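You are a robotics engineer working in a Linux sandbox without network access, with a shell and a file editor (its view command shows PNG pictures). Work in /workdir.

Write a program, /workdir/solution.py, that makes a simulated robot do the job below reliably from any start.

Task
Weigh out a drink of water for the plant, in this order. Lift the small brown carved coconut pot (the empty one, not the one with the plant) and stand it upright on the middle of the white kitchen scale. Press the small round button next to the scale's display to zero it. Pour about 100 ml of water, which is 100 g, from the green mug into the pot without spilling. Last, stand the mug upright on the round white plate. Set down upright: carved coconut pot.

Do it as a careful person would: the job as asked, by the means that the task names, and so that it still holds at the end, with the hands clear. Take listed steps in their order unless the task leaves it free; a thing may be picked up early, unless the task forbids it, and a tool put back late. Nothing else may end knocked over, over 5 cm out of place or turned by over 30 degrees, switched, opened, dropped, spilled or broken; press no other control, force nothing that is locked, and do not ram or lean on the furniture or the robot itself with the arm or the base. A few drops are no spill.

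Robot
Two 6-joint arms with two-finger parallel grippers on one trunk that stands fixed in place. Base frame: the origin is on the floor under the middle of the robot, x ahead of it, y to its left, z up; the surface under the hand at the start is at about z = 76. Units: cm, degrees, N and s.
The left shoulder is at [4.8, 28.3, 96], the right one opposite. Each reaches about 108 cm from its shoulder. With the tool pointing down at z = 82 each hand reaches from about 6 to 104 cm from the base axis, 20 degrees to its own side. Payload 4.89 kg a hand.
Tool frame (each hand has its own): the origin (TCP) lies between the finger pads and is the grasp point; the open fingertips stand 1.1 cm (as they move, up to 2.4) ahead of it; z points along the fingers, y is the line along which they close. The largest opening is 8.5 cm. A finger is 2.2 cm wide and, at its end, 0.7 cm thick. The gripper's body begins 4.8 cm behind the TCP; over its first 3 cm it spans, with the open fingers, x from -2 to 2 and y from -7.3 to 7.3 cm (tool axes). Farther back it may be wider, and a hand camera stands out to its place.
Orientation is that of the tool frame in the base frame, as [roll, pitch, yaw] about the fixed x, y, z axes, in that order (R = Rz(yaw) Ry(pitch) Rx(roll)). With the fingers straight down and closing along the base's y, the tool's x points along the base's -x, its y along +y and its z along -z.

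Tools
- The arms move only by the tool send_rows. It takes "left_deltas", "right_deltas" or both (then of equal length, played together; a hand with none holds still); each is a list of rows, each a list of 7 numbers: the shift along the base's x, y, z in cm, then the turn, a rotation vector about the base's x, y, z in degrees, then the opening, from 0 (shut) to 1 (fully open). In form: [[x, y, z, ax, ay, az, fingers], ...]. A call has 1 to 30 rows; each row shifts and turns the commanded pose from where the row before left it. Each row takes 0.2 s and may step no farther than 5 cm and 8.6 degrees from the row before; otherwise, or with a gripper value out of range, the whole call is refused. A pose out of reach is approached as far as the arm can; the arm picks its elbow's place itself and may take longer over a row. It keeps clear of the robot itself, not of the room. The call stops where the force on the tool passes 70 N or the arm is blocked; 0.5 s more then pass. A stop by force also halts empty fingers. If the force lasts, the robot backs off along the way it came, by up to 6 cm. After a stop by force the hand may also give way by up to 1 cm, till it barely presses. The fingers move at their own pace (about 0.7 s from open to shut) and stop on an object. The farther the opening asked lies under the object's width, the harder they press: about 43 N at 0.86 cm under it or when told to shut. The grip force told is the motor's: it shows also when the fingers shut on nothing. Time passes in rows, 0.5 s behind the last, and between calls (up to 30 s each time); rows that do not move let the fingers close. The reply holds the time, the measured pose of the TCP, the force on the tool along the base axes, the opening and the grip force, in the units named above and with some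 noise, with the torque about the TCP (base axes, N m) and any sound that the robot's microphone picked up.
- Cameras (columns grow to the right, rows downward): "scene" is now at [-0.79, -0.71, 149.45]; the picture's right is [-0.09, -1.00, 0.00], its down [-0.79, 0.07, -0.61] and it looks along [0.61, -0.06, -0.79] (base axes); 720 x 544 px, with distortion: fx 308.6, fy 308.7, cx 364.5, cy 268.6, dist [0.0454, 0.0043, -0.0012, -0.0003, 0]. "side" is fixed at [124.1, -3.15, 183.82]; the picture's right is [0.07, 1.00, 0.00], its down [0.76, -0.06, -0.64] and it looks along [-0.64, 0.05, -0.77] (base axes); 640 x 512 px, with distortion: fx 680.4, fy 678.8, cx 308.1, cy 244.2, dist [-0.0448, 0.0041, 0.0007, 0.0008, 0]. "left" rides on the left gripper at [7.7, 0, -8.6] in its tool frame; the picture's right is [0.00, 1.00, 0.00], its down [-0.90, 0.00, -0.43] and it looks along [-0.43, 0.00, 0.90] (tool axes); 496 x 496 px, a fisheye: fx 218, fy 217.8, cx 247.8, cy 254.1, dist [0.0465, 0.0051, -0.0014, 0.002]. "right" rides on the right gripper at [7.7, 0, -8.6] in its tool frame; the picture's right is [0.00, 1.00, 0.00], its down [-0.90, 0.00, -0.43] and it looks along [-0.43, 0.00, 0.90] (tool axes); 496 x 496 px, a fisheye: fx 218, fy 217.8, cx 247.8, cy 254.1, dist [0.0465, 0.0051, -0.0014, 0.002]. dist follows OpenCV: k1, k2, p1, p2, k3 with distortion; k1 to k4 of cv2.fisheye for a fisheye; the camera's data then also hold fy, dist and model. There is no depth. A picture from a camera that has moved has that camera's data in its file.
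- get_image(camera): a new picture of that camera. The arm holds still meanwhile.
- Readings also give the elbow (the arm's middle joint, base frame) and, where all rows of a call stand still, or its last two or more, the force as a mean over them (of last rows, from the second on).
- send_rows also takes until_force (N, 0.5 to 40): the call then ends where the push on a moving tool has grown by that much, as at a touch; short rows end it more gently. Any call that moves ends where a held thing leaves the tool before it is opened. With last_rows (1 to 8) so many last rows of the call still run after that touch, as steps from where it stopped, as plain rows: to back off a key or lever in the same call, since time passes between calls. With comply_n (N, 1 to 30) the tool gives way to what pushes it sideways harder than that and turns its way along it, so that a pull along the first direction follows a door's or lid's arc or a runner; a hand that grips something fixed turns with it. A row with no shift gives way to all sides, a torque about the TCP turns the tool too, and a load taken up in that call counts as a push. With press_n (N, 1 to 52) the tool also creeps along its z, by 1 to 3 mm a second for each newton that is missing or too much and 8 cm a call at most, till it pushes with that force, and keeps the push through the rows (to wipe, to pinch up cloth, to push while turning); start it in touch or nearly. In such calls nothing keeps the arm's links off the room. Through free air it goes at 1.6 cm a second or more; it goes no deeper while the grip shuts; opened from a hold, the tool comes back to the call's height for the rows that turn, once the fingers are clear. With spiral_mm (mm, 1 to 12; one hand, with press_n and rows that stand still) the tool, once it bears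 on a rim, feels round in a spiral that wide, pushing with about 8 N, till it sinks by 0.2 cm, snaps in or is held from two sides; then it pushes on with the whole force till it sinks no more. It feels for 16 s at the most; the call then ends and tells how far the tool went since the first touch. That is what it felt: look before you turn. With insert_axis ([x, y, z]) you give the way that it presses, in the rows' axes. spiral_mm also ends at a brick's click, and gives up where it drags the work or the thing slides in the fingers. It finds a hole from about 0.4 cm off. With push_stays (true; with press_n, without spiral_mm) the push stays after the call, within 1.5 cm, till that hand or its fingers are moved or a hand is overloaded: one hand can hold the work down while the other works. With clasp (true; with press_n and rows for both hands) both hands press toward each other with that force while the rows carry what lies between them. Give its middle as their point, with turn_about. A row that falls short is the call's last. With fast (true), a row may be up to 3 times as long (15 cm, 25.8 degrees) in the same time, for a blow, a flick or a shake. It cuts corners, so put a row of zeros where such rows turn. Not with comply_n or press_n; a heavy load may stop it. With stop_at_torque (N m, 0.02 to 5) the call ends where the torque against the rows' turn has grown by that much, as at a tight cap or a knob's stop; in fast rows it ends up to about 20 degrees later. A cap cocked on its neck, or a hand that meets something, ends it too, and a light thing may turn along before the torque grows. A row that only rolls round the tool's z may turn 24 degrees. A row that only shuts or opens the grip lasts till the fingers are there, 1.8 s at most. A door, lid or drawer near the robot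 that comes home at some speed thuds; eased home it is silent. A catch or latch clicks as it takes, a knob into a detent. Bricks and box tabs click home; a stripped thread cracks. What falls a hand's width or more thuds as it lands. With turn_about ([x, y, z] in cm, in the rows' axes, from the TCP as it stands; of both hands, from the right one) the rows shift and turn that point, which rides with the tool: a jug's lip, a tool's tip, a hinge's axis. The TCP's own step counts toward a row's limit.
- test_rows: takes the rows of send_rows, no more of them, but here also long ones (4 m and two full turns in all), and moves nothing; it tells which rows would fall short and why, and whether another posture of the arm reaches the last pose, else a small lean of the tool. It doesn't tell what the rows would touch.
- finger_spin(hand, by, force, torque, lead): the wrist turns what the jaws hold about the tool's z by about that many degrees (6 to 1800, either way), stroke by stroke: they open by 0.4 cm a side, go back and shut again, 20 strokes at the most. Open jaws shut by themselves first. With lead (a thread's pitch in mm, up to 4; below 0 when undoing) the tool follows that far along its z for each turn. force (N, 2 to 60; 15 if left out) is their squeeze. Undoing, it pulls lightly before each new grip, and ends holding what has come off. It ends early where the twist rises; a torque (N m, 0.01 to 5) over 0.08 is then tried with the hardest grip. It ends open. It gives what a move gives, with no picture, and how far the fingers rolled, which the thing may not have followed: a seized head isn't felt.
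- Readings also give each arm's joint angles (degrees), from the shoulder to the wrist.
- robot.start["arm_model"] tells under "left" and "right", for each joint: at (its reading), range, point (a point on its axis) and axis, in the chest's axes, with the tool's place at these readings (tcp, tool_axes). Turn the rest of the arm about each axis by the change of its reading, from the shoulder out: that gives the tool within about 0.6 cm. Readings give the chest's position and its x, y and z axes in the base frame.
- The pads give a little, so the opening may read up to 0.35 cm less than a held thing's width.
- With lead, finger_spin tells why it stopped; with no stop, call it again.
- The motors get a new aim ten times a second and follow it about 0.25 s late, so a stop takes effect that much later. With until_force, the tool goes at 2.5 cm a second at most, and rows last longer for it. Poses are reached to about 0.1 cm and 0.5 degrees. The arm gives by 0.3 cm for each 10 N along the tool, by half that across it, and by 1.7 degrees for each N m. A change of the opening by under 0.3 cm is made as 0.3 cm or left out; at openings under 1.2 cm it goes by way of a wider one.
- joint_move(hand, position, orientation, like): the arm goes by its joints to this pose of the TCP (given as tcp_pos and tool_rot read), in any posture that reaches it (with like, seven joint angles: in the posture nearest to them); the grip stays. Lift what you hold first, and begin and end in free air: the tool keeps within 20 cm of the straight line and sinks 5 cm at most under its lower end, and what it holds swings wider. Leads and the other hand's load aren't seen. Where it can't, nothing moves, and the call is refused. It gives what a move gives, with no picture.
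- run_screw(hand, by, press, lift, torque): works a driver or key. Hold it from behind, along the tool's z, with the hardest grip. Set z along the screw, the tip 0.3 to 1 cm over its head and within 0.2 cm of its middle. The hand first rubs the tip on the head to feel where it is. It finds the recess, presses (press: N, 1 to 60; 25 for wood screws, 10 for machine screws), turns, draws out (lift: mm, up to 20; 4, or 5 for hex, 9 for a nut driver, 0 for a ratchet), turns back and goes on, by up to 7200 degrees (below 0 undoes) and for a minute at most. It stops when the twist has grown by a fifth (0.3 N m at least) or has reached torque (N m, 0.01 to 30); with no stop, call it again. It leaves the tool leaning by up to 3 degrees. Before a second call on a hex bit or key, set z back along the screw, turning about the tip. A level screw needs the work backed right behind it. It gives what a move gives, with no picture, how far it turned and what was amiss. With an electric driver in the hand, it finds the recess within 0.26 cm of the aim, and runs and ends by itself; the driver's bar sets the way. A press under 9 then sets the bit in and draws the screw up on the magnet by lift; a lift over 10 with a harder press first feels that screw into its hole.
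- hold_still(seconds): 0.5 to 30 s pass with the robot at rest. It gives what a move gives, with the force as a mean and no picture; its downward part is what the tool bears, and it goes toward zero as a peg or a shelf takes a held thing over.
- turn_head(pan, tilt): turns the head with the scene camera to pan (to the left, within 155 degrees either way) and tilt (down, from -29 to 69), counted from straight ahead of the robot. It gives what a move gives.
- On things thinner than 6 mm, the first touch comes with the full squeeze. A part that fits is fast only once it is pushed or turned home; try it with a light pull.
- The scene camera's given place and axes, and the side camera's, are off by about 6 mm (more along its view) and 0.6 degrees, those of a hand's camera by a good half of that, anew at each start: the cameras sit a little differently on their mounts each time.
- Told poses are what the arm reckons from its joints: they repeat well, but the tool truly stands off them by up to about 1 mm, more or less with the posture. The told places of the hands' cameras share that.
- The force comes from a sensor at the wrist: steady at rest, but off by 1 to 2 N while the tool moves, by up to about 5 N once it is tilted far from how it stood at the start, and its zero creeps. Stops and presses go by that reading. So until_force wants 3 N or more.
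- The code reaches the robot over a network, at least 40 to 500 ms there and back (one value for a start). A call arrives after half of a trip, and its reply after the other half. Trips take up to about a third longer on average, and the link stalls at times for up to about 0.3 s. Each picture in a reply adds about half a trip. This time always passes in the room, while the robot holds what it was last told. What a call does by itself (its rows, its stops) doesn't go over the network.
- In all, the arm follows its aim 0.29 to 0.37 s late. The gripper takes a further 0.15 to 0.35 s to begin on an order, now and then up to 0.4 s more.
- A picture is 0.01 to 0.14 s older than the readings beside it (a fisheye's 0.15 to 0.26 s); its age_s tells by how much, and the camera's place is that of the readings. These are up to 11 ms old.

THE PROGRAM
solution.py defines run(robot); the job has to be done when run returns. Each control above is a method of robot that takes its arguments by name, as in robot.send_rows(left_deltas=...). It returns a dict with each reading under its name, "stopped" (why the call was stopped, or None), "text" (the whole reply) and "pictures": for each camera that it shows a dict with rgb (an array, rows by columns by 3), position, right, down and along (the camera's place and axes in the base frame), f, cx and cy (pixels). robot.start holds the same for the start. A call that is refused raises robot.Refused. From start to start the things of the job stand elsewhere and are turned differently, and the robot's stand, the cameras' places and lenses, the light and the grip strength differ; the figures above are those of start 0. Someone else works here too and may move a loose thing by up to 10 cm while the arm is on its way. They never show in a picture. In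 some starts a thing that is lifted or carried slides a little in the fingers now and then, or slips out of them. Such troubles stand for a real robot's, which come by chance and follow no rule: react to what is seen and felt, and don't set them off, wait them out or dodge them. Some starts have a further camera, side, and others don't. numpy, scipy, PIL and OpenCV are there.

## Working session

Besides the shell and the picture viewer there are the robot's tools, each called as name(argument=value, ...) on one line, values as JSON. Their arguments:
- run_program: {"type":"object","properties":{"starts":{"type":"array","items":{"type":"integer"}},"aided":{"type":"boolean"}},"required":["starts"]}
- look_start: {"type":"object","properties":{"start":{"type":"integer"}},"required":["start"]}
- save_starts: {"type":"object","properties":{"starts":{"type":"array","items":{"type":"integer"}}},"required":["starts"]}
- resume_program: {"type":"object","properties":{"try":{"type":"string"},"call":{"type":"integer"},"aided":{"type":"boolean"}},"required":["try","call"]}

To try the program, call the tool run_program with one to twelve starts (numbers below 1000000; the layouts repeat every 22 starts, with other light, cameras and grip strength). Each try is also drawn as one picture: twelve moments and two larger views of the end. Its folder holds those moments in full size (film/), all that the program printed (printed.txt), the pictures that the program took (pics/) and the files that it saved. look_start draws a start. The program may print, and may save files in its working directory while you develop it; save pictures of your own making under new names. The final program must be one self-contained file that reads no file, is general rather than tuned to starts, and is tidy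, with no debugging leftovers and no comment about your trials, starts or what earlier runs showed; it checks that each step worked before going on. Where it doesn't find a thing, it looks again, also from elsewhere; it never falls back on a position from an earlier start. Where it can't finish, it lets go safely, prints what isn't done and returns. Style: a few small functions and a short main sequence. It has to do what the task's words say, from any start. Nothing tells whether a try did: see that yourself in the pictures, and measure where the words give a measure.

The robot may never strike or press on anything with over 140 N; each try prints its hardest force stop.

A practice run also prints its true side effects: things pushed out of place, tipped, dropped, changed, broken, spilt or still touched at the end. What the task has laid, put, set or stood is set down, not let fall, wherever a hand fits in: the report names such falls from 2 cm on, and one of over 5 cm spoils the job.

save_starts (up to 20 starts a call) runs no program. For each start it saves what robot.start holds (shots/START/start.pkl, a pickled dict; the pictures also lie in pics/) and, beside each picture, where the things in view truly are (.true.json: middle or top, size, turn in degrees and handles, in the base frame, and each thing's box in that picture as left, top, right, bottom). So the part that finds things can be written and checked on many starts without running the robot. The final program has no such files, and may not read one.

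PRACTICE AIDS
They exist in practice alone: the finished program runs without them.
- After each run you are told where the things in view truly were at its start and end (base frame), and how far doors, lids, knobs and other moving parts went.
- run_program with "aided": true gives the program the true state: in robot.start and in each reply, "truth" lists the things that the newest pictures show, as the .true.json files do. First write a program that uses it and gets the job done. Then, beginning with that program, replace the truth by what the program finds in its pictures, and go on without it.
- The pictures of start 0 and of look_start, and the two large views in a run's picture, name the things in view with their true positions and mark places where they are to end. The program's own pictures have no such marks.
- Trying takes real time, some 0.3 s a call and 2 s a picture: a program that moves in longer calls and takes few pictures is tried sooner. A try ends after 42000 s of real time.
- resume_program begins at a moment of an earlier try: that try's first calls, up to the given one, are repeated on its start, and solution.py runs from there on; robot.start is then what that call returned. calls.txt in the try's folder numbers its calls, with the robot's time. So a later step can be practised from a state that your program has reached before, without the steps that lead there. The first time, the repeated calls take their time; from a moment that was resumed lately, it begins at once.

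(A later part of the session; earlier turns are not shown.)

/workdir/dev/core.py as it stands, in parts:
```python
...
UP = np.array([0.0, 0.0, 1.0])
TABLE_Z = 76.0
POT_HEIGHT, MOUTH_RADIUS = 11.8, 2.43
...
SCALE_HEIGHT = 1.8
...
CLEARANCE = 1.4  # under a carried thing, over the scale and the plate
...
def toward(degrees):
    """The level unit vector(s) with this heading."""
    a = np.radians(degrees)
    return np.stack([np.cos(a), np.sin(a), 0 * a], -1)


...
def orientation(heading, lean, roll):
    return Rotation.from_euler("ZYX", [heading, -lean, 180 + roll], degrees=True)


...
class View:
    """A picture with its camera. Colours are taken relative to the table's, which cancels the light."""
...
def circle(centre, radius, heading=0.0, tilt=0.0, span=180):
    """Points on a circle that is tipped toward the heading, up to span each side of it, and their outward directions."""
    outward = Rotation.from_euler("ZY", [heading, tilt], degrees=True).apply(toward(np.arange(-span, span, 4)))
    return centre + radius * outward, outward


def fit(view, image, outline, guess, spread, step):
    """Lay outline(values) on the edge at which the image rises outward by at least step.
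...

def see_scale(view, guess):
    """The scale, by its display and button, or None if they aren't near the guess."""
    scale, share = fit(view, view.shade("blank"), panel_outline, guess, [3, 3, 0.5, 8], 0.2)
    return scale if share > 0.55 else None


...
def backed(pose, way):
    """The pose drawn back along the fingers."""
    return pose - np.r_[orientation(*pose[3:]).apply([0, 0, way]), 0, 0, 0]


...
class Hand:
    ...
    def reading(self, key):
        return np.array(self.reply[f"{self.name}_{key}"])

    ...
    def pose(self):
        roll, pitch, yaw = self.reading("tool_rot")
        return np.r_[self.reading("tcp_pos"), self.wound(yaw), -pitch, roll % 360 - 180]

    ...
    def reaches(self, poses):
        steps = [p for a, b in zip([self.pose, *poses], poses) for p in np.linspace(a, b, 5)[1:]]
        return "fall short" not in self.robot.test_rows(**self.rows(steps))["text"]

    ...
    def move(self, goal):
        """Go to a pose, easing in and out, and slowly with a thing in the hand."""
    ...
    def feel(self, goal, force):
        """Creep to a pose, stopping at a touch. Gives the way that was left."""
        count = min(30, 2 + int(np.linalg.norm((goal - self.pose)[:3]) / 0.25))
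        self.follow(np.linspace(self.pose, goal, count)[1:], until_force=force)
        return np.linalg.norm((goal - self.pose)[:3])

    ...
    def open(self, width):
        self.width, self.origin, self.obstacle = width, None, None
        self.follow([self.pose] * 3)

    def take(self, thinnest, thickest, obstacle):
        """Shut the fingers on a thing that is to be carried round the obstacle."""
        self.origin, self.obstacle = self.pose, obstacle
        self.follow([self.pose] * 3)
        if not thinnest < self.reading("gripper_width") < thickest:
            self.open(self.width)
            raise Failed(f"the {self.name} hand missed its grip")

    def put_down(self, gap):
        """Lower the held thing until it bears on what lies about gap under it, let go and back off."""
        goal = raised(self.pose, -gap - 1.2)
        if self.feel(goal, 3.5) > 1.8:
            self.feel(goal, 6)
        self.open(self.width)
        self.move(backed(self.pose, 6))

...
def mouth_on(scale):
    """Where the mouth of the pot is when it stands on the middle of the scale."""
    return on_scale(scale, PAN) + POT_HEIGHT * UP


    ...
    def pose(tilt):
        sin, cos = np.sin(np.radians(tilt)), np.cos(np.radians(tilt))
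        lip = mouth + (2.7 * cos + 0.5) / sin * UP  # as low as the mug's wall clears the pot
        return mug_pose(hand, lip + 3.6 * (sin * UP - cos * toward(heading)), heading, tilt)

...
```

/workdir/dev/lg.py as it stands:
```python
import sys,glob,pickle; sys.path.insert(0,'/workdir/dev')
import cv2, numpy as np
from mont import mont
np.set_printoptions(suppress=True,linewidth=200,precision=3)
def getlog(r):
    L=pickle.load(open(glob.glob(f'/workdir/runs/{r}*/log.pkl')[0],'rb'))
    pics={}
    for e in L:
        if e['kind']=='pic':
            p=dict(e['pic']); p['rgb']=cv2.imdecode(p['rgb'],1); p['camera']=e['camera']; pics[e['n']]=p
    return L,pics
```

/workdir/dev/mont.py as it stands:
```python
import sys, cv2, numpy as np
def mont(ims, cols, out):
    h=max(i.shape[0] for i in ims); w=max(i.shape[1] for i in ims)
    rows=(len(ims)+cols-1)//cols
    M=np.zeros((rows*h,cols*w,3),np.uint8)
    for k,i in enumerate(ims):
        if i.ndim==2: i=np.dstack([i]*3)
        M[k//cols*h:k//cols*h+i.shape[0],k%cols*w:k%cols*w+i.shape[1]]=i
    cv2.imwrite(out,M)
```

run_program(starts=[110,111,112,113,114,115,116,117,118,119,120,121])

```text
start 110: the program ran to its end; ended at 333 s after 202 calls; force stops 0; side effects: none; picture: runs/020_start110/film.png
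truly, at the start (base frame, cm): carved coconut bowl middle [63.8, 15.2, 82.3], turned 180.0 degrees; kitchen scale pan top [66.8, -10.0, 77.8], turned -90.0 degrees; kitchen scale tare button middle [56.4, -15.5, 77.9], slid to -0.0 (shut 0.0, open 0.2); mug middle [47.9, 7.9, 80.3], turned 69.0 degrees; dessert plate middle [36.0, -12.2, 77.0], turned 26.0 degrees; jade plant middle [61.0, 27.5, 85.4], turned 180.0 degrees; kitchen scale middle [65.0, -10.0, 76.9], turned -90.0 degrees; glass table mat middle [70.0, 22.3, 76.2], turned 180.0 degrees; lighter middle [73.6, 23.5, 76.9], turned -138.0 degrees
truly, at the end (base frame, cm): carved coconut bowl middle [66.9, -9.9, 83.7], turned -168.0 degrees; kitchen scale pan top [66.8, -10.0, 77.8], turned -90.0 degrees; kitchen scale tare button middle [56.4, -15.5, 77.9], slid to -0.0 (shut 0.0, open 0.2); mug middle [37.4, -12.7, 81.1], turned -24.0 degrees; dessert plate middle [36.0, -12.2, 77.0], turned 26.0 degrees; jade plant middle [61.0, 27.5, 85.4], turned 180.0 degrees
truly, parts that move: kitchen scale tare button slides from 0 (shut) to 2 (open) mm: -0 at the start, -0 to 1.4 on the way, -0 at the end
weigh [0, 0]
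weigh [0, 0]
[36] hold [ 1.12  0.04 -2.4 ] 24.5 -> [ 0.6  -0.09 -2.05] 18.5 share 0.97
tip 60.0 -> 60.0 lean 18.8
weigh [63, 63]
tip 67.6 -> 67.6 lean 19.0
weigh [100, 100]
[48] hold [ 0.62 -0.07 -2.05] 19.0 -> [ 0.25 -0.09 -1.74] 15.6 share 0.97
The scale shows 100 g.
real 1390 robot 332.2

start 111: the program ran to its end; ended at 319 s after 199 calls; force stops 0; side effects: none; picture: runs/020_start111/film.png
truly, at the start (base frame, cm): carved coconut bowl middle [63.8, 15.2, 82.3], turned 180.0 degrees; kitchen scale pan top [66.8, -10.0, 77.8], turned -90.0 degrees; kitchen scale tare button middle [56.4, -15.5, 77.9], slid to -0.0 (shut 0.0, open 0.2); mug middle [48.8, 7.3, 80.3], turned 78.0 degrees; dessert plate middle [38.8, -12.6, 77.0], turned -131.0 degrees; jade plant middle [61.0, 27.5, 85.4], turned 180.0 degrees; glass table mat middle [70.0, 22.3, 76.2], turned 180.0 degrees; lighter middle [73.6, 23.5, 76.9], turned -138.0 degrees; kitchen scale middle [65.0, -10.0, 76.9], turned -90.0 degrees
truly, at the end (base frame, cm): carved coconut bowl middle [66.7, -9.9, 83.7], turned -170.0 degrees; kitchen scale pan top [66.8, -10.0, 77.8], turned -90.0 degrees; kitchen scale tare button middle [56.4, -15.5, 77.9], slid to -0.0 (shut 0.0, open 0.2); mug middle [40.2, -13.1, 81.1], turned -23.0 degrees; dessert plate middle [38.8, -12.6, 77.0], turned -131.0 degrees; jade plant middle [61.0, 27.5, 85.4], turned 180.0 degrees
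truly, parts that move: kitchen scale tare button slides from 0 (shut) to 2 (open) mm: -0 at the start, -0 to 1.4 on the way, -0 at the end
weigh [0, 0]
weigh [0, 0]
tip 60.0 -> 60.0 lean 25.2
weigh [58, 58]
tip 68.7 -> 68.7 lean 25.3
weigh [103, 103]
The scale shows 103 g.
real 1361 robot 318.5

start 112: the program ran to its end; ended at 316 s after 204 calls; force stops 0; side effects: none; picture: runs/020_start112/film.png
truly, at the start (base frame, cm): carved coconut bowl middle [58.8, 20.2, 82.3], turned 180.0 degrees; kitchen scale pan top [61.8, -5.0, 77.8], turned -90.0 degrees; kitchen scale tare button middle [51.4, -10.5, 77.9], slid to -0.0 (shut 0.0, open 0.2); mug middle [33.2, 11.4, 80.3], turned 4.0 degrees; dessert plate middle [41.6, -25.7, 77.0], turned -180.0 degrees; jade plant middle [56.0, 32.5, 85.4], turned 180.0 degrees; kitchen scale middle [60.0, -5.0, 76.9], turned -90.0 degrees
truly, at the end (base frame, cm): carved coconut bowl middle [62.1, -4.5, 83.7], turned 176.0 degrees; kitchen scale pan top [61.8, -5.0, 77.8], turned -90.0 degrees; kitchen scale tare button middle [51.4, -10.5, 77.9], slid to -0.0 (shut 0.0, open 0.2); mug middle [42.3, -27.0, 81.1], turned -60.0 degrees; dessert plate middle [41.6, -25.7, 77.0], turned -180.0 degrees; jade plant middle [56.0, 32.5, 85.4], turned 180.0 degrees
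truly, parts that move: kitchen scale tare button slides from 0 (shut) to 2 (open) mm: -0 at the start, -0 to 1 on the way, -0 at the end
weigh [0, 0]
weigh [0, 0]
tip 60.0 -> 60.0 lean 24.6
weigh [61, 61]
tip 68.0 -> 68.0 lean 25.0
weigh [100, 100]
The scale shows 100 g.
real 1386 robot 315.9

start 113: the program ran to its end; ended at 346 s after 202 calls; force stops 0; side effects: none; picture: runs/020_start113/film.png
truly, at the start (base frame, cm): carved coconut bowl middle [63.8, 15.2, 82.3], turned 180.0 degrees; kitchen scale pan top [66.8, -10.0, 77.8], turned -90.0 degrees; kitchen scale tare button middle [56.4, -15.5, 77.9], slid to -0.0 (shut 0.0, open 0.2); mug middle [42.5, -10.7, 80.3], turned -165.0 degrees; dessert plate middle [36.4, -32.1, 77.0], turned 178.0 degrees; jade plant middle [61.0, 27.5, 85.4], turned 180.0 degrees; kitchen scale middle [65.0, -10.0, 76.9], turned -90.0 degrees; glass table mat middle [70.0, 22.3, 76.2], turned 180.0 degrees
truly, at the end (base frame, cm): carved coconut bowl middle [67.0, -9.8, 83.7], turned -170.0 degrees; kitchen scale pan top [66.8, -10.0, 77.8], turned -90.0 degrees; kitchen scale tare button middle [56.4, -15.5, 77.9], slid to -0.0 (shut 0.0, open 0.2); mug middle [37.8, -32.7, 81.1], turned -24.0 degrees; dessert plate middle [36.4, -32.1, 77.0], turned 178.0 degrees; jade plant middle [61.0, 27.5, 85.4], turned 180.0 degrees
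truly, parts that move: kitchen scale tare button slides from 0 (shut) to 2 (open) mm: -0 at the start, -0 to 1.1 on the way, -0 at the end
weigh [0, 0]
weigh [0, 0]
tip 60.0 -> 60.0 lean 25.6
weigh [59, 59]
tip 68.5 -> 68.5 lean 25.7
weigh [100, 100]
The scale shows 100 g.
real 1422 robot 345.1

start 114: the program ran to its end; ended at 323 s after 199 calls; force stops 0; side effects: none; picture: runs/020_start114/film.png
truly, at the start (base frame, cm): carved coconut bowl middle [58.8, 20.2, 82.3], turned 180.0 degrees; kitchen scale pan top [61.8, -5.0, 77.8], turned -90.0 degrees; kitchen scale tare button middle [51.4, -10.5, 77.9], slid to -0.0 (shut 0.0, open 0.2); mug middle [30.0, 8.8, 80.3], turned -46.0 degrees; dessert plate middle [35.4, -34.0, 77.0], turned -88.0 degrees; jade plant middle [56.0, 32.5, 85.4], turned 180.0 degrees; kitchen scale middle [60.0, -5.0, 76.9], turned -90.0 degrees; glass table mat middle [65.0, 27.3, 76.2], turned 180.0 degrees; lighter middle [68.6, 28.5, 76.9], turned -138.0 degrees
truly, at the end (base frame, cm): carved coconut bowl middle [61.7, -4.6, 83.7], turned -177.0 degrees; kitchen scale pan top [61.8, -5.0, 77.8], turned -90.0 degrees; kitchen scale tare button middle [51.4, -10.5, 77.9], slid to -0.0 (shut 0.0, open 0.2); mug middle [35.3, -35.5, 81.1], turned -95.0 degrees; dessert plate middle [35.4, -34.0, 77.0], turned -88.0 degrees; jade plant middle [56.0, 32.5, 85.4], turned 180.0 degrees
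truly, parts that move: kitchen scale tare button slides from 0 (shut) to 2 (open) mm: -0 at the start, -0 to 1.5 on the way, -0 at the end
weigh [0, 0]
weigh [0, 0]
[34] hold [ 1.26  0.03 -2.48] 25.3 -> [ 0.96  0.07 -2.47] 20.5 share 0.79
tip 60.0 -> 60.0 lean 21.1
weigh [65, 65]
tip 67.2 -> 67.2 lean 21.2
weigh [100, 100]
[48] hold [ 0.97  0.06 -2.45] 21.0 -> [ 0.66  0.07 -2.29] 17.8 share 0.83
The scale shows 100 g.
real 1348 robot 322.3

start 115: the program ran to its end; ended at 327 s after 202 calls; force stops 0; side effects: none; picture: runs/020_start115/film.png
truly, at the start (base frame, cm): carved coconut bowl middle [63.8, 10.2, 82.3], turned -180.0 degrees; kitchen scale pan top [66.8, -15.0, 77.8], turned -90.0 degrees; kitchen scale tare button middle [56.4, -20.5, 77.9], slid to -0.0 (shut 0.0, open 0.2); mug middle [40.6, 1.4, 80.3], turned -50.0 degrees; dessert plate middle [35.0, -26.7, 77.0], turned 35.0 degrees; jade plant middle [61.0, 22.5, 85.4], turned -180.0 degrees; glass table mat middle [70.0, 17.3, 76.2], turned -180.0 degrees; lighter middle [73.6, 18.5, 76.9], turned -138.0 degrees
truly, at the end (base frame, cm): carved coconut bowl middle [66.7, -14.7, 83.7], turned -180.0 degrees; kitchen scale pan top [66.8, -15.0, 77.8], turned -90.0 degrees; kitchen scale tare button middle [56.4, -20.5, 77.9], slid to -0.0 (shut 0.0, open 0.2); mug middle [34.9, -28.0, 81.1], turned -97.0 degrees; dessert plate middle [35.0, -26.7, 77.0], turned 35.0 degrees; jade plant middle [61.0, 22.5, 85.4], turned -180.0 degrees
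truly, parts that move: kitchen scale tare button slides from 0 (shut) to 2 (open) mm: -0 at the start, -0 to 1.4 on the way, -0 at the end
weigh [0, 0]
weigh [0, 0]
tip 60.0 -> 60.0 lean 25.1
weigh [61, 61]
tip 68.0 -> 68.0 lean 25.3
weigh [102, 102]
The scale shows 102 g.
real 1369 robot 327.0

start 116: the program ran to its end; ended at 331 s after 203 calls; force stops 0; side effects: none; picture: runs/020_start116/film.png
truly, at the start (base frame, cm): carved coconut bowl middle [63.8, 10.2, 82.3], turned 180.0 degrees; kitchen scale pan top [66.8, -15.0, 77.8], turned -90.0 degrees; kitchen scale tare button middle [56.4, -20.5, 77.9], slid to -0.0 (shut 0.0, open 0.2); mug middle [40.4, -16.9, 80.3], turned 26.0 degrees; dessert plate middle [47.8, -37.6, 77.0], turned -73.0 degrees; jade plant middle [61.0, 22.5, 85.4], turned 180.0 degrees; glass table mat middle [70.0, 17.3, 76.2], turned 180.0 degrees; lighter middle [73.6, 18.5, 76.9], turned -138.0 degrees
truly, at the end (base frame, cm): carved coconut bowl middle [66.9, -14.4, 83.7], turned -180.0 degrees; kitchen scale pan top [66.8, -15.0, 77.8], turned -90.0 degrees; kitchen scale tare button middle [56.4, -20.5, 77.9], slid to -0.0 (shut 0.0, open 0.2); mug middle [49.0, -38.5, 81.1], turned -35.0 degrees; dessert plate middle [47.8, -37.6, 77.0], turned -73.0 degrees; jade plant middle [61.0, 22.5, 85.4], turned 180.0 degrees
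truly, parts that move: kitchen scale tare button slides from 0 (shut) to 2 (open) mm: -0 at the start, -0 to 1.2 on the way, -0 at the end
weigh [0, 0]
weigh [0, 0]
tip 60.0 -> 60.0 lean 25.4
weigh [62, 62]
tip 67.8 -> 67.8 lean 25.9
weigh [98, 98]
The scale shows 98 g.
real 1363 robot 330.8

start 117: the program ran to its end; ended at 359 s after 200 calls; force stops 0; side effects: none; picture: runs/020_start117/film.png
truly, at the start (base frame, cm): carved coconut bowl middle [63.8, 15.2, 82.3], turned 180.0 degrees; kitchen scale pan top [66.8, -10.0, 77.8], turned -90.0 degrees; kitchen scale tare button middle [56.4, -15.5, 77.9], slid to -0.0 (shut 0.0, open 0.2); mug middle [31.1, 3.0, 80.3], turned -166.0 degrees; dessert plate middle [39.8, -20.8, 77.0], turned 54.0 degrees; jade plant middle [61.0, 27.5, 85.4], turned 180.0 degrees; glass table mat middle [70.0, 22.3, 76.2], turned 180.0 degrees; lighter middle [73.6, 23.5, 76.9], turned -138.0 degrees
truly, at the end (base frame, cm): carved coconut bowl middle [67.0, -9.7, 83.7], turned -173.0 degrees; kitchen scale pan top [66.8, -10.0, 77.8], turned -90.0 degrees; kitchen scale tare button middle [56.4, -15.5, 77.9], slid to -0.0 (shut 0.0, open 0.2); mug middle [41.1, -21.3, 81.1], turned -24.0 degrees; dessert plate middle [39.8, -20.8, 77.0], turned 54.0 degrees; jade plant middle [61.0, 27.5, 85.4], turned 180.0 degrees
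truly, parts that move: kitchen scale tare button slides from 0 (shut) to 2 (open) mm: -0 at the start, -0 to 1.4 on the way, -0 at the end
weigh [0, 0]
weigh [0, 0]
tip 60.0 -> 60.0 lean 25.5
weigh [64, 64]
tip 67.4 -> 67.4 lean 25.0
weigh [100, 100]
The scale shows 100 g.
real 1471 robot 358.8

start 118: the program ran to its end; ended at 217 s after 153 calls; force stops 0; side effects: coconut lantern tipped; picture: runs/020_start118/film.png
truly, at the start (base frame, cm): carved coconut bowl middle [63.8, 15.2, 82.3], turned 180.0 degrees; kitchen scale pan top [66.8, -10.0, 77.8], turned -90.0 degrees; kitchen scale tare button middle [56.4, -15.5, 77.9], slid to -0.0 (shut 0.0, open 0.2); mug middle [44.3, 2.5, 80.3], turned 172.0 degrees; dessert plate middle [50.4, -38.8, 77.0], turned 14.0 degrees; jade plant middle [61.0, 27.5, 85.4], turned 180.0 degrees
truly, at the end (base frame, cm): carved coconut bowl middle [78.7, 6.5, 80.2], turned -151.0 degrees; kitchen scale pan top [66.8, -10.0, 77.8], turned -90.0 degrees; kitchen scale tare button middle [56.4, -15.5, 77.9], slid to -0.0 (shut 0.0, open 0.2); mug middle [44.3, 2.5, 80.3], turned 172.0 degrees; dessert plate middle [50.4, -38.8, 77.0], turned 14.0 degrees; jade plant middle [61.0, 27.5, 85.4], turned 180.0 degrees
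truly, parts that move: kitchen scale tare button slides from 0 (shut) to 2 (open) mm: -0 at the start, -0 to -0 on the way, -0 at the end
! send_rows 108.6 stopped in row 9 (left hand): the held thing left the tool; the commanded pose is now the measured one []
FAIL [19] t=108.6 stand_pot_on_scale: Failed('the left hand was stopped on its way') ['carry_to', 'settle_over', 'move']
[20] spot pot NONE
[21] spot pot NONE
[22] spot pot NONE
[23] spot pot NONE
[27] see_mouth NONE share 0.30 guess [58.5 20.  88.6  0. ] true None
FAIL [27] t=135.9 stand_pot_on_scale: NotThere("the pot can't be made out from near by") ['pick_pot', 'settle_over']
[28] spot pot NONE
[29] spot pot NONE
[30] spot pot NONE
[31] spot pot NONE
[35] see_mouth NONE share 0.29 guess [58.  20.  88.6  0. ] true None
FAIL [35] t=160.2 stand_pot_on_scale: NotThere("the pot can't be made out from near by") ['pick_pot', 'settle_over']
[36] spot pot NONE
[37] spot pot NONE
[38] spot pot NONE
[39] spot pot NONE
[43] see_mouth NONE share 0.32 guess [58.5 20.  88.6  0. ] true None
FAIL [43] t=184.7 stand_pot_on_scale: NotThere("the pot can't be made out from near by") ['pick_pot', 'settle_over']
[44] spot pot NONE
[45] spot pot NONE
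[46] spot pot NONE
[47] spot pot NONE
[51] see_mouth NONE share 0.26 guess [58.5 20.  88.6  0. ] true None
FAIL [51] t=209.4 stand_pot_on_scale: NotThere("the pot can't be made out from near by") ['pick_pot', 'settle_over']
Not done: stand pot on scale, zero scale, pour and stand mug on plate, check pot. Reason: the pot can't be made out from near by.
real 430 robot 217.1

start 119: the program ran to its end; ended at 302 s after 204 calls; force stops 0; side effects: none; picture: runs/020_start119/film.png
truly, at the start (base frame, cm): carved coconut bowl middle [63.8, 20.2, 82.3], turned 180.0 degrees; kitchen scale pan top [66.8, -5.0, 77.8], turned -90.0 degrees; kitchen scale tare button middle [56.4, -10.5, 77.9], slid to -0.0 (shut 0.0, open 0.2); mug middle [42.8, 8.6, 80.3], turned -10.0 degrees; dessert plate middle [53.7, -24.8, 77.0], turned -177.0 degrees; jade plant middle [61.0, 32.5, 85.4], turned 180.0 degrees
truly, at the end (base frame, cm): carved coconut bowl middle [67.0, -4.7, 83.7], turned 178.0 degrees; kitchen scale pan top [66.8, -5.0, 77.8], turned -90.0 degrees; kitchen scale tare button middle [56.4, -10.5, 77.9], slid to -0.0 (shut 0.0, open 0.2); mug middle [54.2, -26.2, 81.1], turned -70.0 degrees; dessert plate middle [53.7, -24.8, 77.0], turned -177.0 degrees; jade plant middle [61.0, 32.5, 85.4], turned 180.0 degrees
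truly, parts that move: kitchen scale tare button slides from 0 (shut) to 2 (open) mm: -0 at the start, -0 to 1.4 on the way, -0 at the end
[17] see_mouth far [61.5 20.  88.6  0. ] [63.8 20.3 88.1]
weigh [0, 0]
weigh [0, 0]
tip 60.0 -> 60.0 lean 25.6
weigh [65, 65]
tip 67.2 -> 67.2 lean 25.7
weigh [99, 99]
The scale shows 99 g.
real 1271 robot 301.8

start 120: the program ran to its end; ended at 297 s after 199 calls; force stops 0; side effects: none; picture: runs/020_start120/film.png
truly, at the start (base frame, cm): carved coconut bowl middle [63.8, 15.2, 82.3], turned 180.0 degrees; kitchen scale pan top [66.8, -10.0, 77.8], turned -90.0 degrees; kitchen scale tare button middle [56.4, -15.5, 77.9], slid to -0.0 (shut 0.0, open 0.2); mug middle [46.2, 4.2, 80.3], turned 95.0 degrees; dessert plate middle [54.3, -37.1, 77.0], turned -58.0 degrees; jade plant middle [61.0, 27.5, 85.4], turned 180.0 degrees; glass table mat middle [70.0, 22.3, 76.2], turned 180.0 degrees; lighter middle [73.6, 23.5, 76.9], turned -138.0 degrees; kitchen scale middle [65.0, -10.0, 76.9], turned -90.0 degrees
truly, at the end (base frame, cm): carved coconut bowl middle [67.1, -10.0, 83.7], turned -170.0 degrees; kitchen scale pan top [66.8, -10.0, 77.8], turned -90.0 degrees; kitchen scale tare button middle [56.4, -15.5, 77.9], slid to -0.0 (shut 0.0, open 0.2); mug middle [55.6, -37.6, 81.1], turned -21.0 degrees; dessert plate middle [54.3, -37.1, 77.0], turned -58.0 degrees; jade plant middle [61.0, 27.5, 85.4], turned 180.0 degrees
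truly, parts that move: kitchen scale tare button slides from 0 (shut) to 2 (open) mm: -0 at the start, -0 to 1.1 on the way, -0 at the end
weigh [0, 0]
weigh [0, 0]
tip 60.0 -> 60.0 lean 25.7
weigh [58, 58]
tip 68.7 -> 68.7 lean 25.9
weigh [102, 102]
The scale shows 102 g.
real 1306 robot 297.2

start 121: the program ran to its end; ended at 428 s after 286 calls; force stops 0; side effects: none; picture: runs/020_start121/film.png
truly, at the start (base frame, cm): carved coconut bowl middle [63.8, 20.2, 82.3], turned 180.0 degrees; kitchen scale pan top [66.8, -5.0, 77.8], turned -90.0 degrees; kitchen scale tare button middle [56.4, -10.5, 77.9], slid to -0.0 (shut 0.0, open 0.2); mug middle [31.6, 9.7, 80.3], turned 93.0 degrees; dessert plate middle [38.0, -22.2, 77.0], turned 27.0 degrees; jade plant middle [61.0, 32.5, 85.4], turned 180.0 degrees; glass table mat middle [70.0, 27.3, 76.2], turned 180.0 degrees; lighter middle [73.6, 28.5, 76.9], turned -138.0 degrees; kitchen scale middle [65.0, -5.0, 76.9], turned -90.0 degrees
truly, at the end (base frame, cm): carved coconut bowl middle [67.3, -3.5, 83.7], turned -162.0 degrees; kitchen scale pan top [66.8, -5.0, 77.8], turned -90.0 degrees; kitchen scale tare button middle [56.4, -10.5, 77.9], slid to -0.0 (shut 0.0, open 0.2); mug middle [39.3, -22.8, 81.1], turned -24.0 degrees; dessert plate middle [38.0, -22.2, 77.0], turned 27.0 degrees; jade plant middle [61.0, 32.5, 85.4], turned 180.0 degrees
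truly, parts that move: kitchen scale tare button slides from 0 (shut) to 2 (open) mm: -0 at the start, -0 to 1.3 on the way, -0 at the end
weigh [0, 0]
weigh [0, 0]
[36] hold [ 1.36  0.08 -2.43] 26.1 -> [ 1.04 -0.04 -2.41] 22.2 share 0.73
[39] hold [ 1.04 -0.04 -2.41] 22.2 -> [ 1.04 -0.04 -2.41] 22.2 share 0.36
FAIL [39] t=238.7 pour_and_stand_mug_on_plate: Failed("the mug isn't held well") ['pour', 'tip_mug', 'tip_mug', 'check_hold', 'check_hold']
weigh [0, 0]
[50] hold [ 1.11  0.07 -2.39] 26.4 -> [ 0.55 -0.08 -2.43] 18.1 share 0.8
[53] hold [ 0.55 -0.08 -2.43] 18.1 -> [ 0.21 -0.1  -2.31] 12.2 share 0.83
tip 60.0 -> 54.1 lean 12.2
weigh [62, 62]
tip 61.9 -> 61.9 lean 12.2
weigh [75, 75]
tip 67.1 -> 67.1 lean 12.0
weigh [97, 97]
The scale shows 97 g.
real 2045 robot 427.7
```

```bash
cd /workdir/dev; python - <<'EOF'
from lg import *
from PIL import Image
L,P=getlog('020_start118')
for e in L:
    if e['kind']=='call' and e['n'] in (19,) and e['call']!='test_rows':
        a=e['args']; k=[k for k in a if 'deltas' in k]
        print(e['n'],e['call'],len(a[k[0]]) if k else '',' ; '.join(l[:100].replace('left_','') for l in e['text'].split('\n') if not l.startswith(('right','chest','head','left_joint','left_elbow','left joints','left_mean'))))
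L2,P2=getlog('020_start121')
print([(e['n'],e['result'].round(1),round(e['share'],2)) for e in L2 if e['kind']=='see_mouth' and e['result'] is not None])
ims=[P[19]['rgb'],P[20]['rgb'][:496,120:616],P[24]['rgb'],P2[20]['rgb'],P2[36]['rgb'],P2[39]['rgb']]
ims=[cv2.resize(i,(496,496)) if i.shape[0]!=496 else i for i in ims]
Image.fromarray(np.vstack([np.hstack(ims[:3]),np.hstack(ims[3:])])).save('m1.png')
EOF
```

```text
19 send_rows 19 time: 102.4 ; tcp_pos: [65.9, 15.65, 88.71] ; tool_rot: [-144.1, 0.0, -79.3] ; contact_force: [-1.6, 0.6, -0.8] ; moment: [-0.05, -0.21, -0.11] ; gripper_width: 1.85 ; grasp_force: 0.0 ; stopped in row 19 (left hand): the force on the tool changed by as much as was asked; the commanded 
19 send_rows 3 time: 104.4 ; tcp_pos: [65.9, 15.65, 88.68] ; tool_rot: [-144.0, 0.1, -79.3] ; contact_force: [-1.1, 0.5, -0.7] ; moment: [-0.04, -0.19, -0.1] ; gripper_width: 0.64 ; grasp_force: 37.9
19 send_rows 5 time: 106.2 ; tcp_pos: [65.85, 15.57, 91.37] ; tool_rot: [-140.0, -0.3, -79.4] ; contact_force: [-1.7, 0.4, -2.9] ; moment: [-0.01, -0.32, -0.1] ; gripper_width: 0.64 ; grasp_force: 38.9
19 send_rows 19 time: 108.6 ; tcp_pos: [70.44, 5.17, 91.44] ; tool_rot: [-139.8, -0.1, -75.1] ; contact_force: [-1.7, 0.7, -0.9] ; moment: [-0.08, -0.26, -0.12] ; gripper_width: 0.0 ; grasp_force: 31.1 ; stopped in row 9 (left hand): the held thing left the tool; the commanded pose is now the measured o
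19 send_rows 3 time: 110.6 ; tcp_pos: [70.44, 5.14, 91.41] ; tool_rot: [-139.8, -0.1, -75.2] ; contact_force: [-2.0, 1.1, -0.7] ; moment: [-0.12, -0.26, -0.16] ; gripper_width: 1.88 ; grasp_force: 0.0
19 send_rows 5 time: 112.4 ; tcp_pos: [67.31, 4.39, 95.24] ; tool_rot: [-139.8, -0.1, -75.2] ; contact_force: [-1.5, 0.4, -0.8] ; moment: [-0.02, -0.21, -0.1] ; gripper_width: 1.88 ; grasp_force: 0.1
19 send_rows 4 time: 114.0 ; tcp_pos: [67.27, 4.41, 100.02] ; tool_rot: [-139.8, -0.1, -75.2] ; contact_force: [-2.0, 0.9, -0.5] ; moment: [-0.1, -0.24, -0.16] ; gripper_width: 1.88 ; grasp_force: 0.1
19 send_rows 21 time: 119.0 ; tcp_pos: [46.09, 39.98, 116.01] ; tool_rot: [-180.0, 0.2, 180.0] ; contact_force: [0.0, -0.1, -0.7] ; moment: [0.03, 0.02, 0.02] ; gripper_width: 1.88 ; grasp_force: 0.1
19 turn_head  time: 120.2 ; tcp_pos: [46.09, 39.97, 116.01] ; tool_rot: [-180.0, 0.2, 180.0] ; contact_force: [0.0, -0.3, -0.9] ; moment: [0.04, 0.03, 0.01] ; gripper_width: 1.88 ; grasp_force: 0.0
[(17, array([63.9, 20.1, 88.2]), np.float64(0.97)), (18, array([63.8, 20. , 88.3]), np.float64(1.0)), (19, array([63.8, 20. , 88.3]), np.float64(0.79)), (21, array([67.2, -5.2, 89.7]), np.float64(0.76)), (22, array([67.1, -4.9, 89.6]), np.float64(1.0)), (26, array([67.1, -4.9, 89.6]), np.float64(1.0)), (37, array([67.2, -5. , 89.5]), np.float64(1.0)), (38, array([67.2, -3.8, 89.8]), np.float64(0.87)), (40, array([67.2, -3.5, 89.5]), np.float64(1.0)), (51, array([67.3, -3.5, 89.6]), np.float64(1.0)), (52, array([67.2, -3.4, 89.8]), np.float64(0.97)), (57, array([67.3, -3.5, 89.6]), np.float64(0.99)), (58, array([67.3, -3.3, 89.8]), np.float64(0.92)), (63, array([67.3, -3.5, 89.5]), np.float64(0.98)), (64, array([67.3, -3.3, 89.8]), np.float64(0.8)), (73, array([67.1, -3.4, 89.9]), np.float64(0.93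))]
```

View /workdir/dev/m1.png

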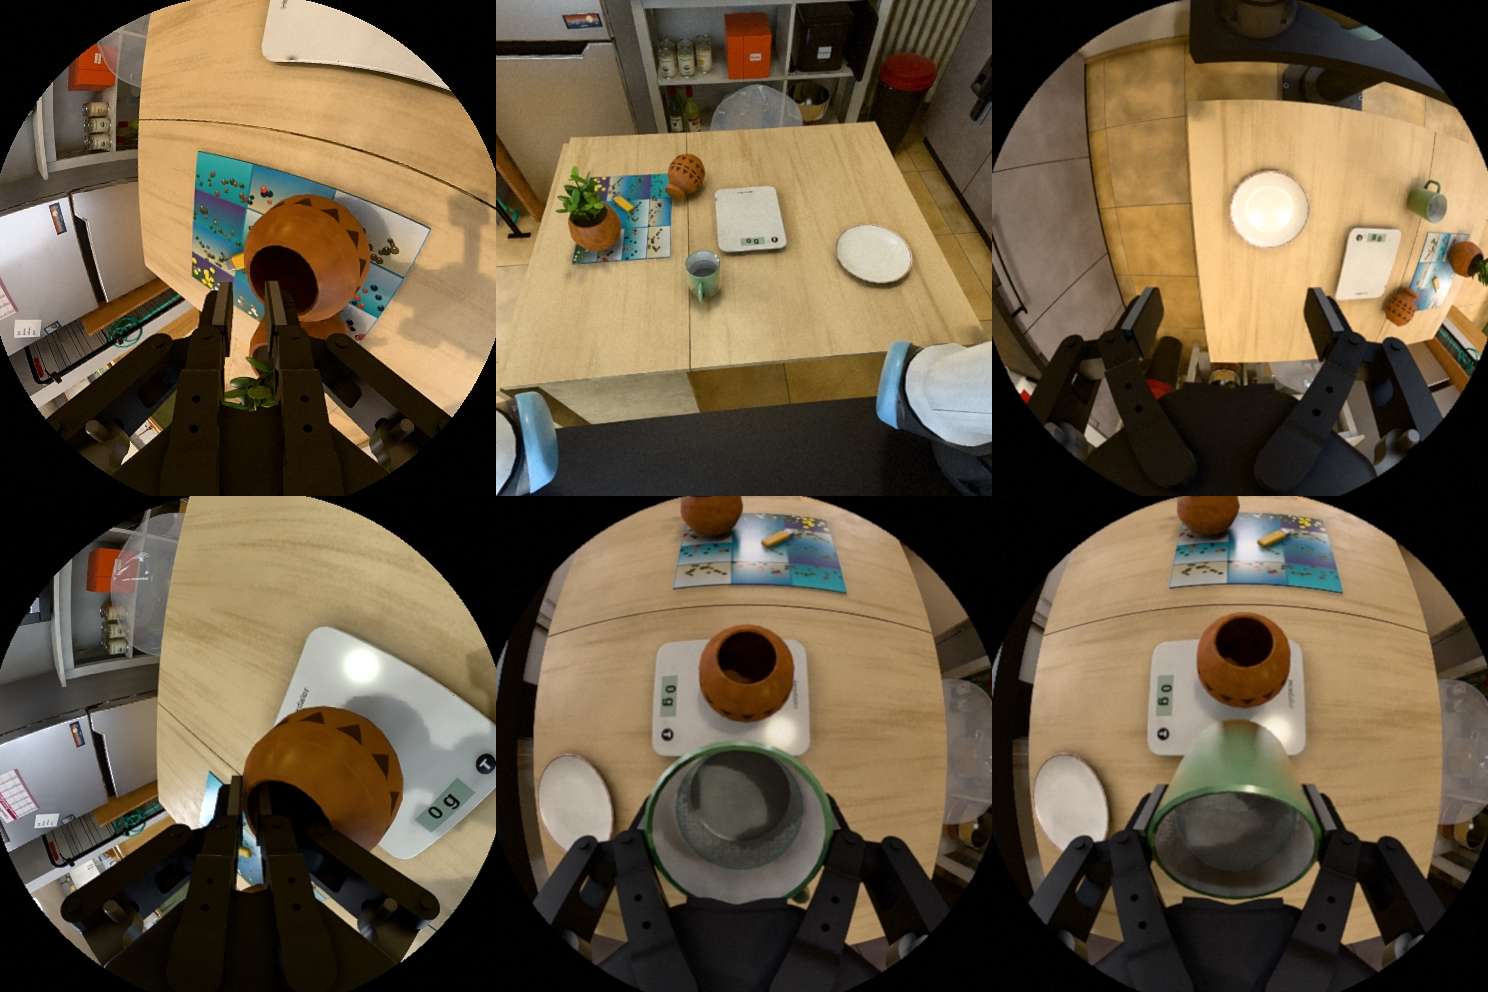

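```bash
cd /workdir/dev; grep -n "" ../runs/020_start118/calls.txt | sed -n 58,72p; python - <<'EOF'
from lg import *
import core
L,P=getlog('020_start118')
m={}
for e in L:
    if e['kind']=='look' and e['n']<=19: m[e['hand']]=e['mount']
    if e['kind']=='see_scale' and e['result'] is not None: sc=e['result']
    if e['kind']=='see_mouth' and e['n']==19: print(e['result'])
print(m,sc)
L,P=getlog('020_start121')
for e in L:
    if e['kind']=='call' and e['n'] in (37,38,39) and e['call']!='test_rows':
        a=e['args']; k=[k for k in a if 'deltas' in k]
        print(e['n'],e['call'],len(a[k[0]]) if k else '',' ; '.join(l[:60].replace('right_','') for l in e['text'].split('\n') if not l.startswith(('left','chest','head','right_joint','right_elbow','right joints','right_mean'))))
    if e['kind']=='look' and e['n']==39: lk=e
v=core.View(P[39],lk['mount']); pose=lk['pose']; turn=core.orientation(*pose[3:])
for g in ([-1,0,-1.5,-30],[-.5,0,-1,-30],[0,0,-.5,-25]):
    r,s=core.fit(v,v.green-v.blue,lambda c: core.circle(c[:3],core.MUG_BORE,pose[3],c[3]),np.r_[pose[:3]+turn.apply(g[:3]),g[3]],[1.5,1.5,1.5,10],.12)
    print(turn.inv().apply(r[:3]-pose[:3]),pose[4]+r[3],s)
EOF
```

```text
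58:58 91.2 s get_image
59:59 92.9 s send_rows
60:60 94.0 s hold_still
61:61 94.1 s get_image
62:62 96.1 s send_rows
63:63 97.2 s hold_still
64:64 97.3 s get_image
65:65 102.4 s send_rows
66:66 104.4 s send_rows
67:67 106.2 s send_rows
68:68 108.6 s send_rows
69:69 110.6 s send_rows
70:70 112.4 s send_rows
71:71 114.0 s send_rows
72:72 119.0 s send_rows
[63.603 15.147 88.369]
{'right': array([0., 0., 0., 0., 0., 0.]), 'left': array([-0.099, -0.099,  0.641, -0.043, -0.306,  0.142])} [64.862 -9.902 78.47   0.133]
37 send_rows 8 time: 227.6 ; tcp_pos: [67.22, -9.53, 95.06] ; tool_rot: [179.7, 7.9, 89.8] ; contact_force: [0.3, -4.3, 2.0] ; moment: [0.0, 0.02, 0.0] ; gripper_width: 7.17 ; grasp_force: 18.1
37 hold_still  time: 228.6 ; tcp_pos: [67.22, -9.53, 95.05] ; tool_rot: [179.7, 8.0, 89.8] ; contact_force: [0.1, -4.5, 1.7] ; moment: [0.0, -0.03, 0.01] ; gripper_width: 7.17 ; grasp_force: 18.1
38 send_rows 16 time: 232.7 ; tcp_pos: [67.11, -9.43, 94.51] ; tool_rot: [-179.7, 7.7, 90.1] ; contact_force: [0.1, -0.5, -4.9] ; moment: [0.0, 0.02, -0.01] ; gripper_width: 7.17 ; grasp_force: 18.1
38 send_rows 8 time: 235.1 ; tcp_pos: [66.67, -16.22, 96.16] ; tool_rot: [179.9, -26.0, 90.2] ; contact_force: [-0.3, 1.0, -5.5] ; moment: [-0.08, -0.03, -0.03] ; gripper_width: 7.17 ; grasp_force: 18.0
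38 hold_still  time: 236.1 ; tcp_pos: [66.67, -16.21, 96.16] ; tool_rot: [179.9, -26.0, 90.2] ; contact_force: [-0.3, 0.9, -5.6] ; moment: [-0.04, -0.03, -0.03] ; gripper_width: 7.17 ; grasp_force: 18.4
39 send_rows 8 time: 238.7 ; tcp_pos: [66.77, -24.11, 96.31] ; tool_rot: [-179.8, -22.4, 89.7] ; contact_force: [-0.3, 1.3, -5.0] ; moment: [-0.14, -0.04, -0.02] ; gripper_width: 7.17 ; grasp_force: 18.0
39 send_rows 18 time: 243.0 ; tcp_pos: [43.39, -21.08, 91.95] ; tool_rot: [-180.0, -22.5, 162.2] ; contact_force: [0.1, -0.1, -7.2] ; moment: [0.03, 0.15, 0.01] ; gripper_width: 7.17 ; grasp_force: 18.4
39 send_rows 24 time: 248.6 ; tcp_pos: [31.67, 8.47, 87.76] ; tool_rot: [-179.9, -21.9, -126.1] ; contact_force: [1.0, -1.2, -5.5] ; moment: [0.1, 0.12, -0.05] ; gripper_width: 7.17 ; grasp_force: 18.1
39 send_rows 29 time: 252.9 ; tcp_pos: [31.63, 8.49, 83.61] ; tool_rot: [-179.8, -21.9, -126.1] ; contact_force: [0.2, -1.1, -3.8] ; moment: [0.03, 0.02, -0.02] ; gripper_width: 7.17 ; grasp_force: 18.7 ; stopped in row 19 (right hand): the force on the tool change
39 send_rows 13 time: 254.1 ; tcp_pos: [31.62, 8.48, 83.61] ; tool_rot: [-179.9, -21.8, -126.1] ; contact_force: [0.9, -0.4, -4.4] ; moment: [0.05, 0.04, -0.03] ; gripper_width: 7.17 ; grasp_force: 18.0 ; stopped in row 3 (right hand): the force on the tool changed
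39 send_rows 3 time: 255.8 ; tcp_pos: [31.62, 8.49, 83.6] ; tool_rot: [-179.6, -22.3, -126.2] ; contact_force: [0.3, -0.6, -1.4] ; moment: [0.0, 0.08, -0.01] ; gripper_width: 8.53 ; grasp_force: 0.0
39 send_rows 5 time: 257.5 ; tcp_pos: [32.94, 10.35, 89.17] ; tool_rot: [-179.6, -22.3, -126.2] ; contact_force: [0.2, -0.6, -1.4] ; moment: [-0.01, 0.06, -0.03] ; gripper_width: 8.53 ; grasp_force: 0.1
39 send_rows 3 time: 258.9 ; tcp_pos: [32.95, 10.35, 89.15] ; tool_rot: [-179.6, -22.3, -126.2] ; contact_force: [0.6, -0.8, -1.7] ; moment: [0.0, 0.12, -0.05] ; gripper_width: 8.53 ; grasp_force: 0.1
39 send_rows 5 time: 260.6 ; tcp_pos: [33.99, 11.88, 93.79] ; tool_rot: [-179.6, -22.3, -126.2] ; contact_force: [0.9, -0.6, -1.8] ; moment: [-0.05, 0.17, -0.04] ; gripper_width: 8.53 ; grasp_force: 0.0
39 send_rows 5 time: 262.4 ; tcp_pos: [34.1, 11.89, 100.03] ; tool_rot: [-179.6, -22.2, -126.2] ; contact_force: [0.3, -0.5, -1.4] ; moment: [-0.02, 0.08, -0.02] ; gripper_width: 8.53 ; grasp_force: 0.0
39 send_rows 16 time: 266.3 ; tcp_pos: [46.0, -45.98, 115.95] ; tool_rot: [179.8, 0.1, -179.7] ; contact_force: [0.2, 0.0, -1.1] ; moment: [-0.02, 0.02, 0.0] ; gripper_width: 8.53 ; grasp_force: 0.1
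39 send_rows 14 time: 269.8 ; tcp_pos: [71.71, -5.02, 100.68] ; tool_rot: [-179.8, -0.3, 179.8] ; contact_force: [0.0, -0.5, -0.5] ; moment: [0.06, -0.01, 0.01] ; gripper_width: 8.53 ; grasp_force: 0.1
39 hold_still  time: 270.9 ; tcp_pos: [71.77, -5.03, 100.69] ; tool_rot: [-179.9, -0.2, 179.7] ; contact_force: [-0.1, -0.6, -0.5] ; moment: [0.07, -0.04, 0.01] ; gripper_width: 8.53 ; grasp_force: 0.0
[-0.34  -0.083 -2.266] 1.5728743082870587 0.9888888888888889
[-0.338 -0.086 -2.267] 1.551062815742796 0.9555555555555556
[-0.34  -0.084 -2.265] 1.5780989202638764 0.9777777777777777
```

```bash
cd /workdir/dev; cat > drv2.py <<'EOF'

DEPTH, ROLL, CROLL, OPEN = 1.0, 32, 34, 2.1
def tr(robot, hand, tag):
    p = robot.get_image(camera="left"); t = p["truth"]; t = t["things"] if isinstance(t, dict) else t
    c = [np.array(x["centre"]) for x in t if "coconut" in x["name"]]
    print(tag, p["time"] if "time" in p else "", hand.pose.round(1), 'w', hand.reading("gripper_width"), 'F', hand.reading("contact_force"), 'pot', c, (c[0] - hand.pose[:3]).round(2) if c else None, hand.reply.get("stopped"))
def run(robot):
    np.set_printoptions(suppress=True)
    hand = Hand(robot, "left"); hand.mount = np.array([-0.099, -0.099,  0.641, -0.043, -0.306,  0.142]); hand.width = 1.9
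    mouth = np.array([63.603, 15.147, 88.369]); heading = hand.pose[3]; scale = np.array([65, -10, 77.8, 0.])
    def pp(mouth, heading, roll): return backed(np.r_[mouth[:3] + 2.6 * toward(heading + 90), heading, 0, roll], -DEPTH)
    hand.open(OPEN)
    hand.move(backed(pp(mouth, heading, ROLL), 4.5 + DEPTH))
    print('left', hand.feel(pp(mouth, heading, ROLL), 4)); tr(robot, hand, 'in')
    hand.take(0.3, 1.6, np.array([44.3, 2.5, 84.5])); tr(robot, hand, 'shut')
    hand.move(pp(np.r_[mouth[:2], TABLE_Z + SCALE_HEIGHT + CLEARANCE + POT_HEIGHT], hand.pose[3], CROLL)); tr(robot, hand, 'up')
    try: hand.move(pp(mouth_on(scale) + CLEARANCE * UP, 290, CROLL))
    except Failed as e: print(e)
    tr(robot, hand, 'over')
    hand.put_down(CLEARANCE); tr(robot, hand, 'down')
EOF
cat core.py drv2.py > ../solution.py
```

```text
(no output)
```

resume_program(try="020_start118", call=64, aided=true)

```text
start 118: the program ran to its end; ended at 121 s after 15 calls; force stops 0; side effects: none; picture: runs/021_start118/film.png
truly, at the start (base frame, cm): carved coconut bowl middle [63.8, 15.2, 82.3], turned 180.0 degrees; kitchen scale pan top [66.8, -10.0, 77.8], turned -90.0 degrees; kitchen scale tare button middle [56.4, -15.5, 77.9], slid to -0.0 (shut 0.0, open 0.2); mug middle [44.3, 2.5, 80.3], turned 172.0 degrees; dessert plate middle [50.4, -38.8, 77.0], turned 14.0 degrees; jade plant middle [61.0, 27.5, 85.4], turned 180.0 degrees
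truly, at the end (base frame, cm): carved coconut bowl middle [67.3, -9.4, 83.7], turned 177.0 degrees; kitchen scale pan top [66.8, -10.0, 77.8], turned -90.0 degrees; kitchen scale tare button middle [56.4, -15.5, 77.9], slid to -0.0 (shut 0.0, open 0.2); mug middle [44.3, 2.5, 80.3], turned 172.0 degrees; dessert plate middle [50.4, -38.8, 77.0], turned 14.0 degrees; kitchen scale middle [65.0, -10.0, 76.9], turned -90.0 degrees; glass table mat middle [70.0, 22.3, 76.2], turned 180.0 degrees; lighter middle [73.6, 23.5, 76.9], turned -138.0 degrees; jade plant middle [61.0, 27.5, 85.4], turned 180.0 degrees
truly, parts that move: kitchen scale tare button slides from 0 (shut) to 2 (open) mm: -0 at the start, -0 to -0 on the way, -0 at the end
left 1.0533462683576325
in  [ 66.2  15.6  88.4 280.8  -0.1  31.9] w 2.16 F [-1.4  0.5  0. ] pot [array([63.8, 15.2, 82.3])] [-2.35 -0.38 -6.12] stopped in row 20 (left hand): the force on the tool changed by as much as was asked; the commanded pose now lies on the row's line, as far along as the tool got
shut  [ 66.2  15.6  88.4 280.8  -0.1  32.1] w 0.76 F [-1.7  1.1  0. ] pot [array([63.3, 14.9, 82.6])] [-2.85 -0.68 -5.81] None
up  [ 66.6  15.7  90.2 280.8  -0.2  33.8] w 0.73 F [-1.9  0.2 -2.2] pot [array([64. , 15.1, 84.3])] [-2.65 -0.63 -5.91] None
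over  [ 69.8  -8.9  90.2 289.7   0.1  34.4] w 0.56 F [-1.4  1.2 -1.8] pot [array([67.4, -9.6, 84.2])] [-2.43 -0.73 -5.99] None
down  [ 66.6 -10.   94.9 289.8   0.3  34.4] w 2.07 F [-1.9  0.9 -1.3] pot [array([67.3, -9.4, 83.7])] [  0.72   0.59 -11.24] None
```

```bash
cd /workdir/dev; cat > drv3.py <<'EOF'

def pot(robot):
    p = robot.get_image(camera="left"); t = p["truth"]; t = t["things"] if isinstance(t, dict) else t
    return [np.array(x["centre"]) for x in t if "coconut" in x["name"]][0]
def run(robot):
    np.set_printoptions(suppress=True)
    hand = Hand(robot, "left"); hand.width = 1.9
    heading = hand.pose[3]
    for roll, opening, r in [(36, 1.9, 2.6), (36, 2.4, 2.6), (30, 2.4, 2.6), (30, 2.4, 2.9), (24, 2.6, 3.0), (42, 2.4, 2.4), (36, 1.5, 2.6), (30, 3.0, 2.9)]:
        mouth = pot(robot) + 5.9 * UP
        g = np.r_[mouth + r * toward(heading + 90), heading, 0, roll]
        hand.open(opening); hand.move(backed(g, 4.5)); hand.move(backed(g, 2.6))
        left = hand.feel(backed(g, -2), 3)
        moved = pot(robot) + 5.9 * UP - mouth
        print(roll, opening, r, 'depth', round(2 - left, 2), 'F', hand.reading('contact_force'), 'pot moved', moved.round(1), hand.reply['stopped'] is not None)
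        hand.move(backed(g, 4.5))
EOF
cat core.py drv3.py > ../solution.py
```

```text
(no output)
```

resume_program(try="020_start118", call=64, aided=true)

```text
start 118: the program ran to its end; ended at 176 s after 55 calls; force stops 0; side effects: none; picture: runs/022_start118/film.png
truly, at the start (base frame, cm): carved coconut bowl middle [63.8, 15.2, 82.3], turned 180.0 degrees; kitchen scale pan top [66.8, -10.0, 77.8], turned -90.0 degrees; kitchen scale tare button middle [56.4, -15.5, 77.9], slid to -0.0 (shut 0.0, open 0.2); mug middle [44.3, 2.5, 80.3], turned 172.0 degrees; dessert plate middle [50.4, -38.8, 77.0], turned 14.0 degrees; jade plant middle [61.0, 27.5, 85.4], turned 180.0 degrees
truly, at the end (base frame, cm): carved coconut bowl middle [63.8, 15.1, 82.3], turned 179.0 degrees; kitchen scale pan top [66.8, -10.0, 77.8], turned -90.0 degrees; kitchen scale tare button middle [56.4, -15.5, 77.9], slid to -0.0 (shut 0.0, open 0.2); mug middle [44.3, 2.5, 80.3], turned 172.0 degrees; dessert plate middle [50.4, -38.8, 77.0], turned 14.0 degrees; jade plant middle [61.0, 27.5, 85.4], turned 180.0 degrees; glass table mat middle [70.0, 22.3, 76.2], turned 180.0 degrees; lighter middle [73.6, 23.5, 76.9], turned -138.0 degrees; kitchen scale middle [65.0, -10.0, 76.9], turned -90.0 degrees
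truly, parts that move: kitchen scale tare button slides from 0 (shut) to 2 (open) mm: -0 at the start, -0 to -0 on the way, -0 at the end
36 1.9 2.6 depth -0.58 F [-1.3  0.2 -0.9] pot moved [0. 0. 0.] True
36 2.4 2.6 depth -0.86 F [-2.5  0.9 -0.2] pot moved [0. 0. 0.] True
30 2.4 2.6 depth 0.1 F [-1.2  0.2  0.3] pot moved [0. 0. 0.] True
30 2.4 2.9 depth 0.53 F [-1.3  0.6  0.3] pot moved [ 0.  -0.1  0. ] True
24 2.6 3.0 depth 1.87 F [-0.9  0.1  2.1] pot moved [-0.2  0.   0.1] False
42 2.4 2.4 depth -1.35 F [-1.7  0.5 -0.5] pot moved [0. 0. 0.] True
36 1.5 2.6 depth -0.09 F [-1.1  0.3  0. ] pot moved [0. 0. 0.] True
30 3.0 2.9 depth -0.23 F [-1.6  0.2  0.1] pot moved [0. 0. 0.] True
```

```bash
cd /workdir/dev; sed -i 's/^DEPTH, ROLL, CROLL, OPEN = .*/DEPTH, ROLL, CROLL, OPEN = -0.5, 36, 40, 1.9/' drv2.py; cat core.py drv2.py > ../solution.py
```

```text
(no output)
```

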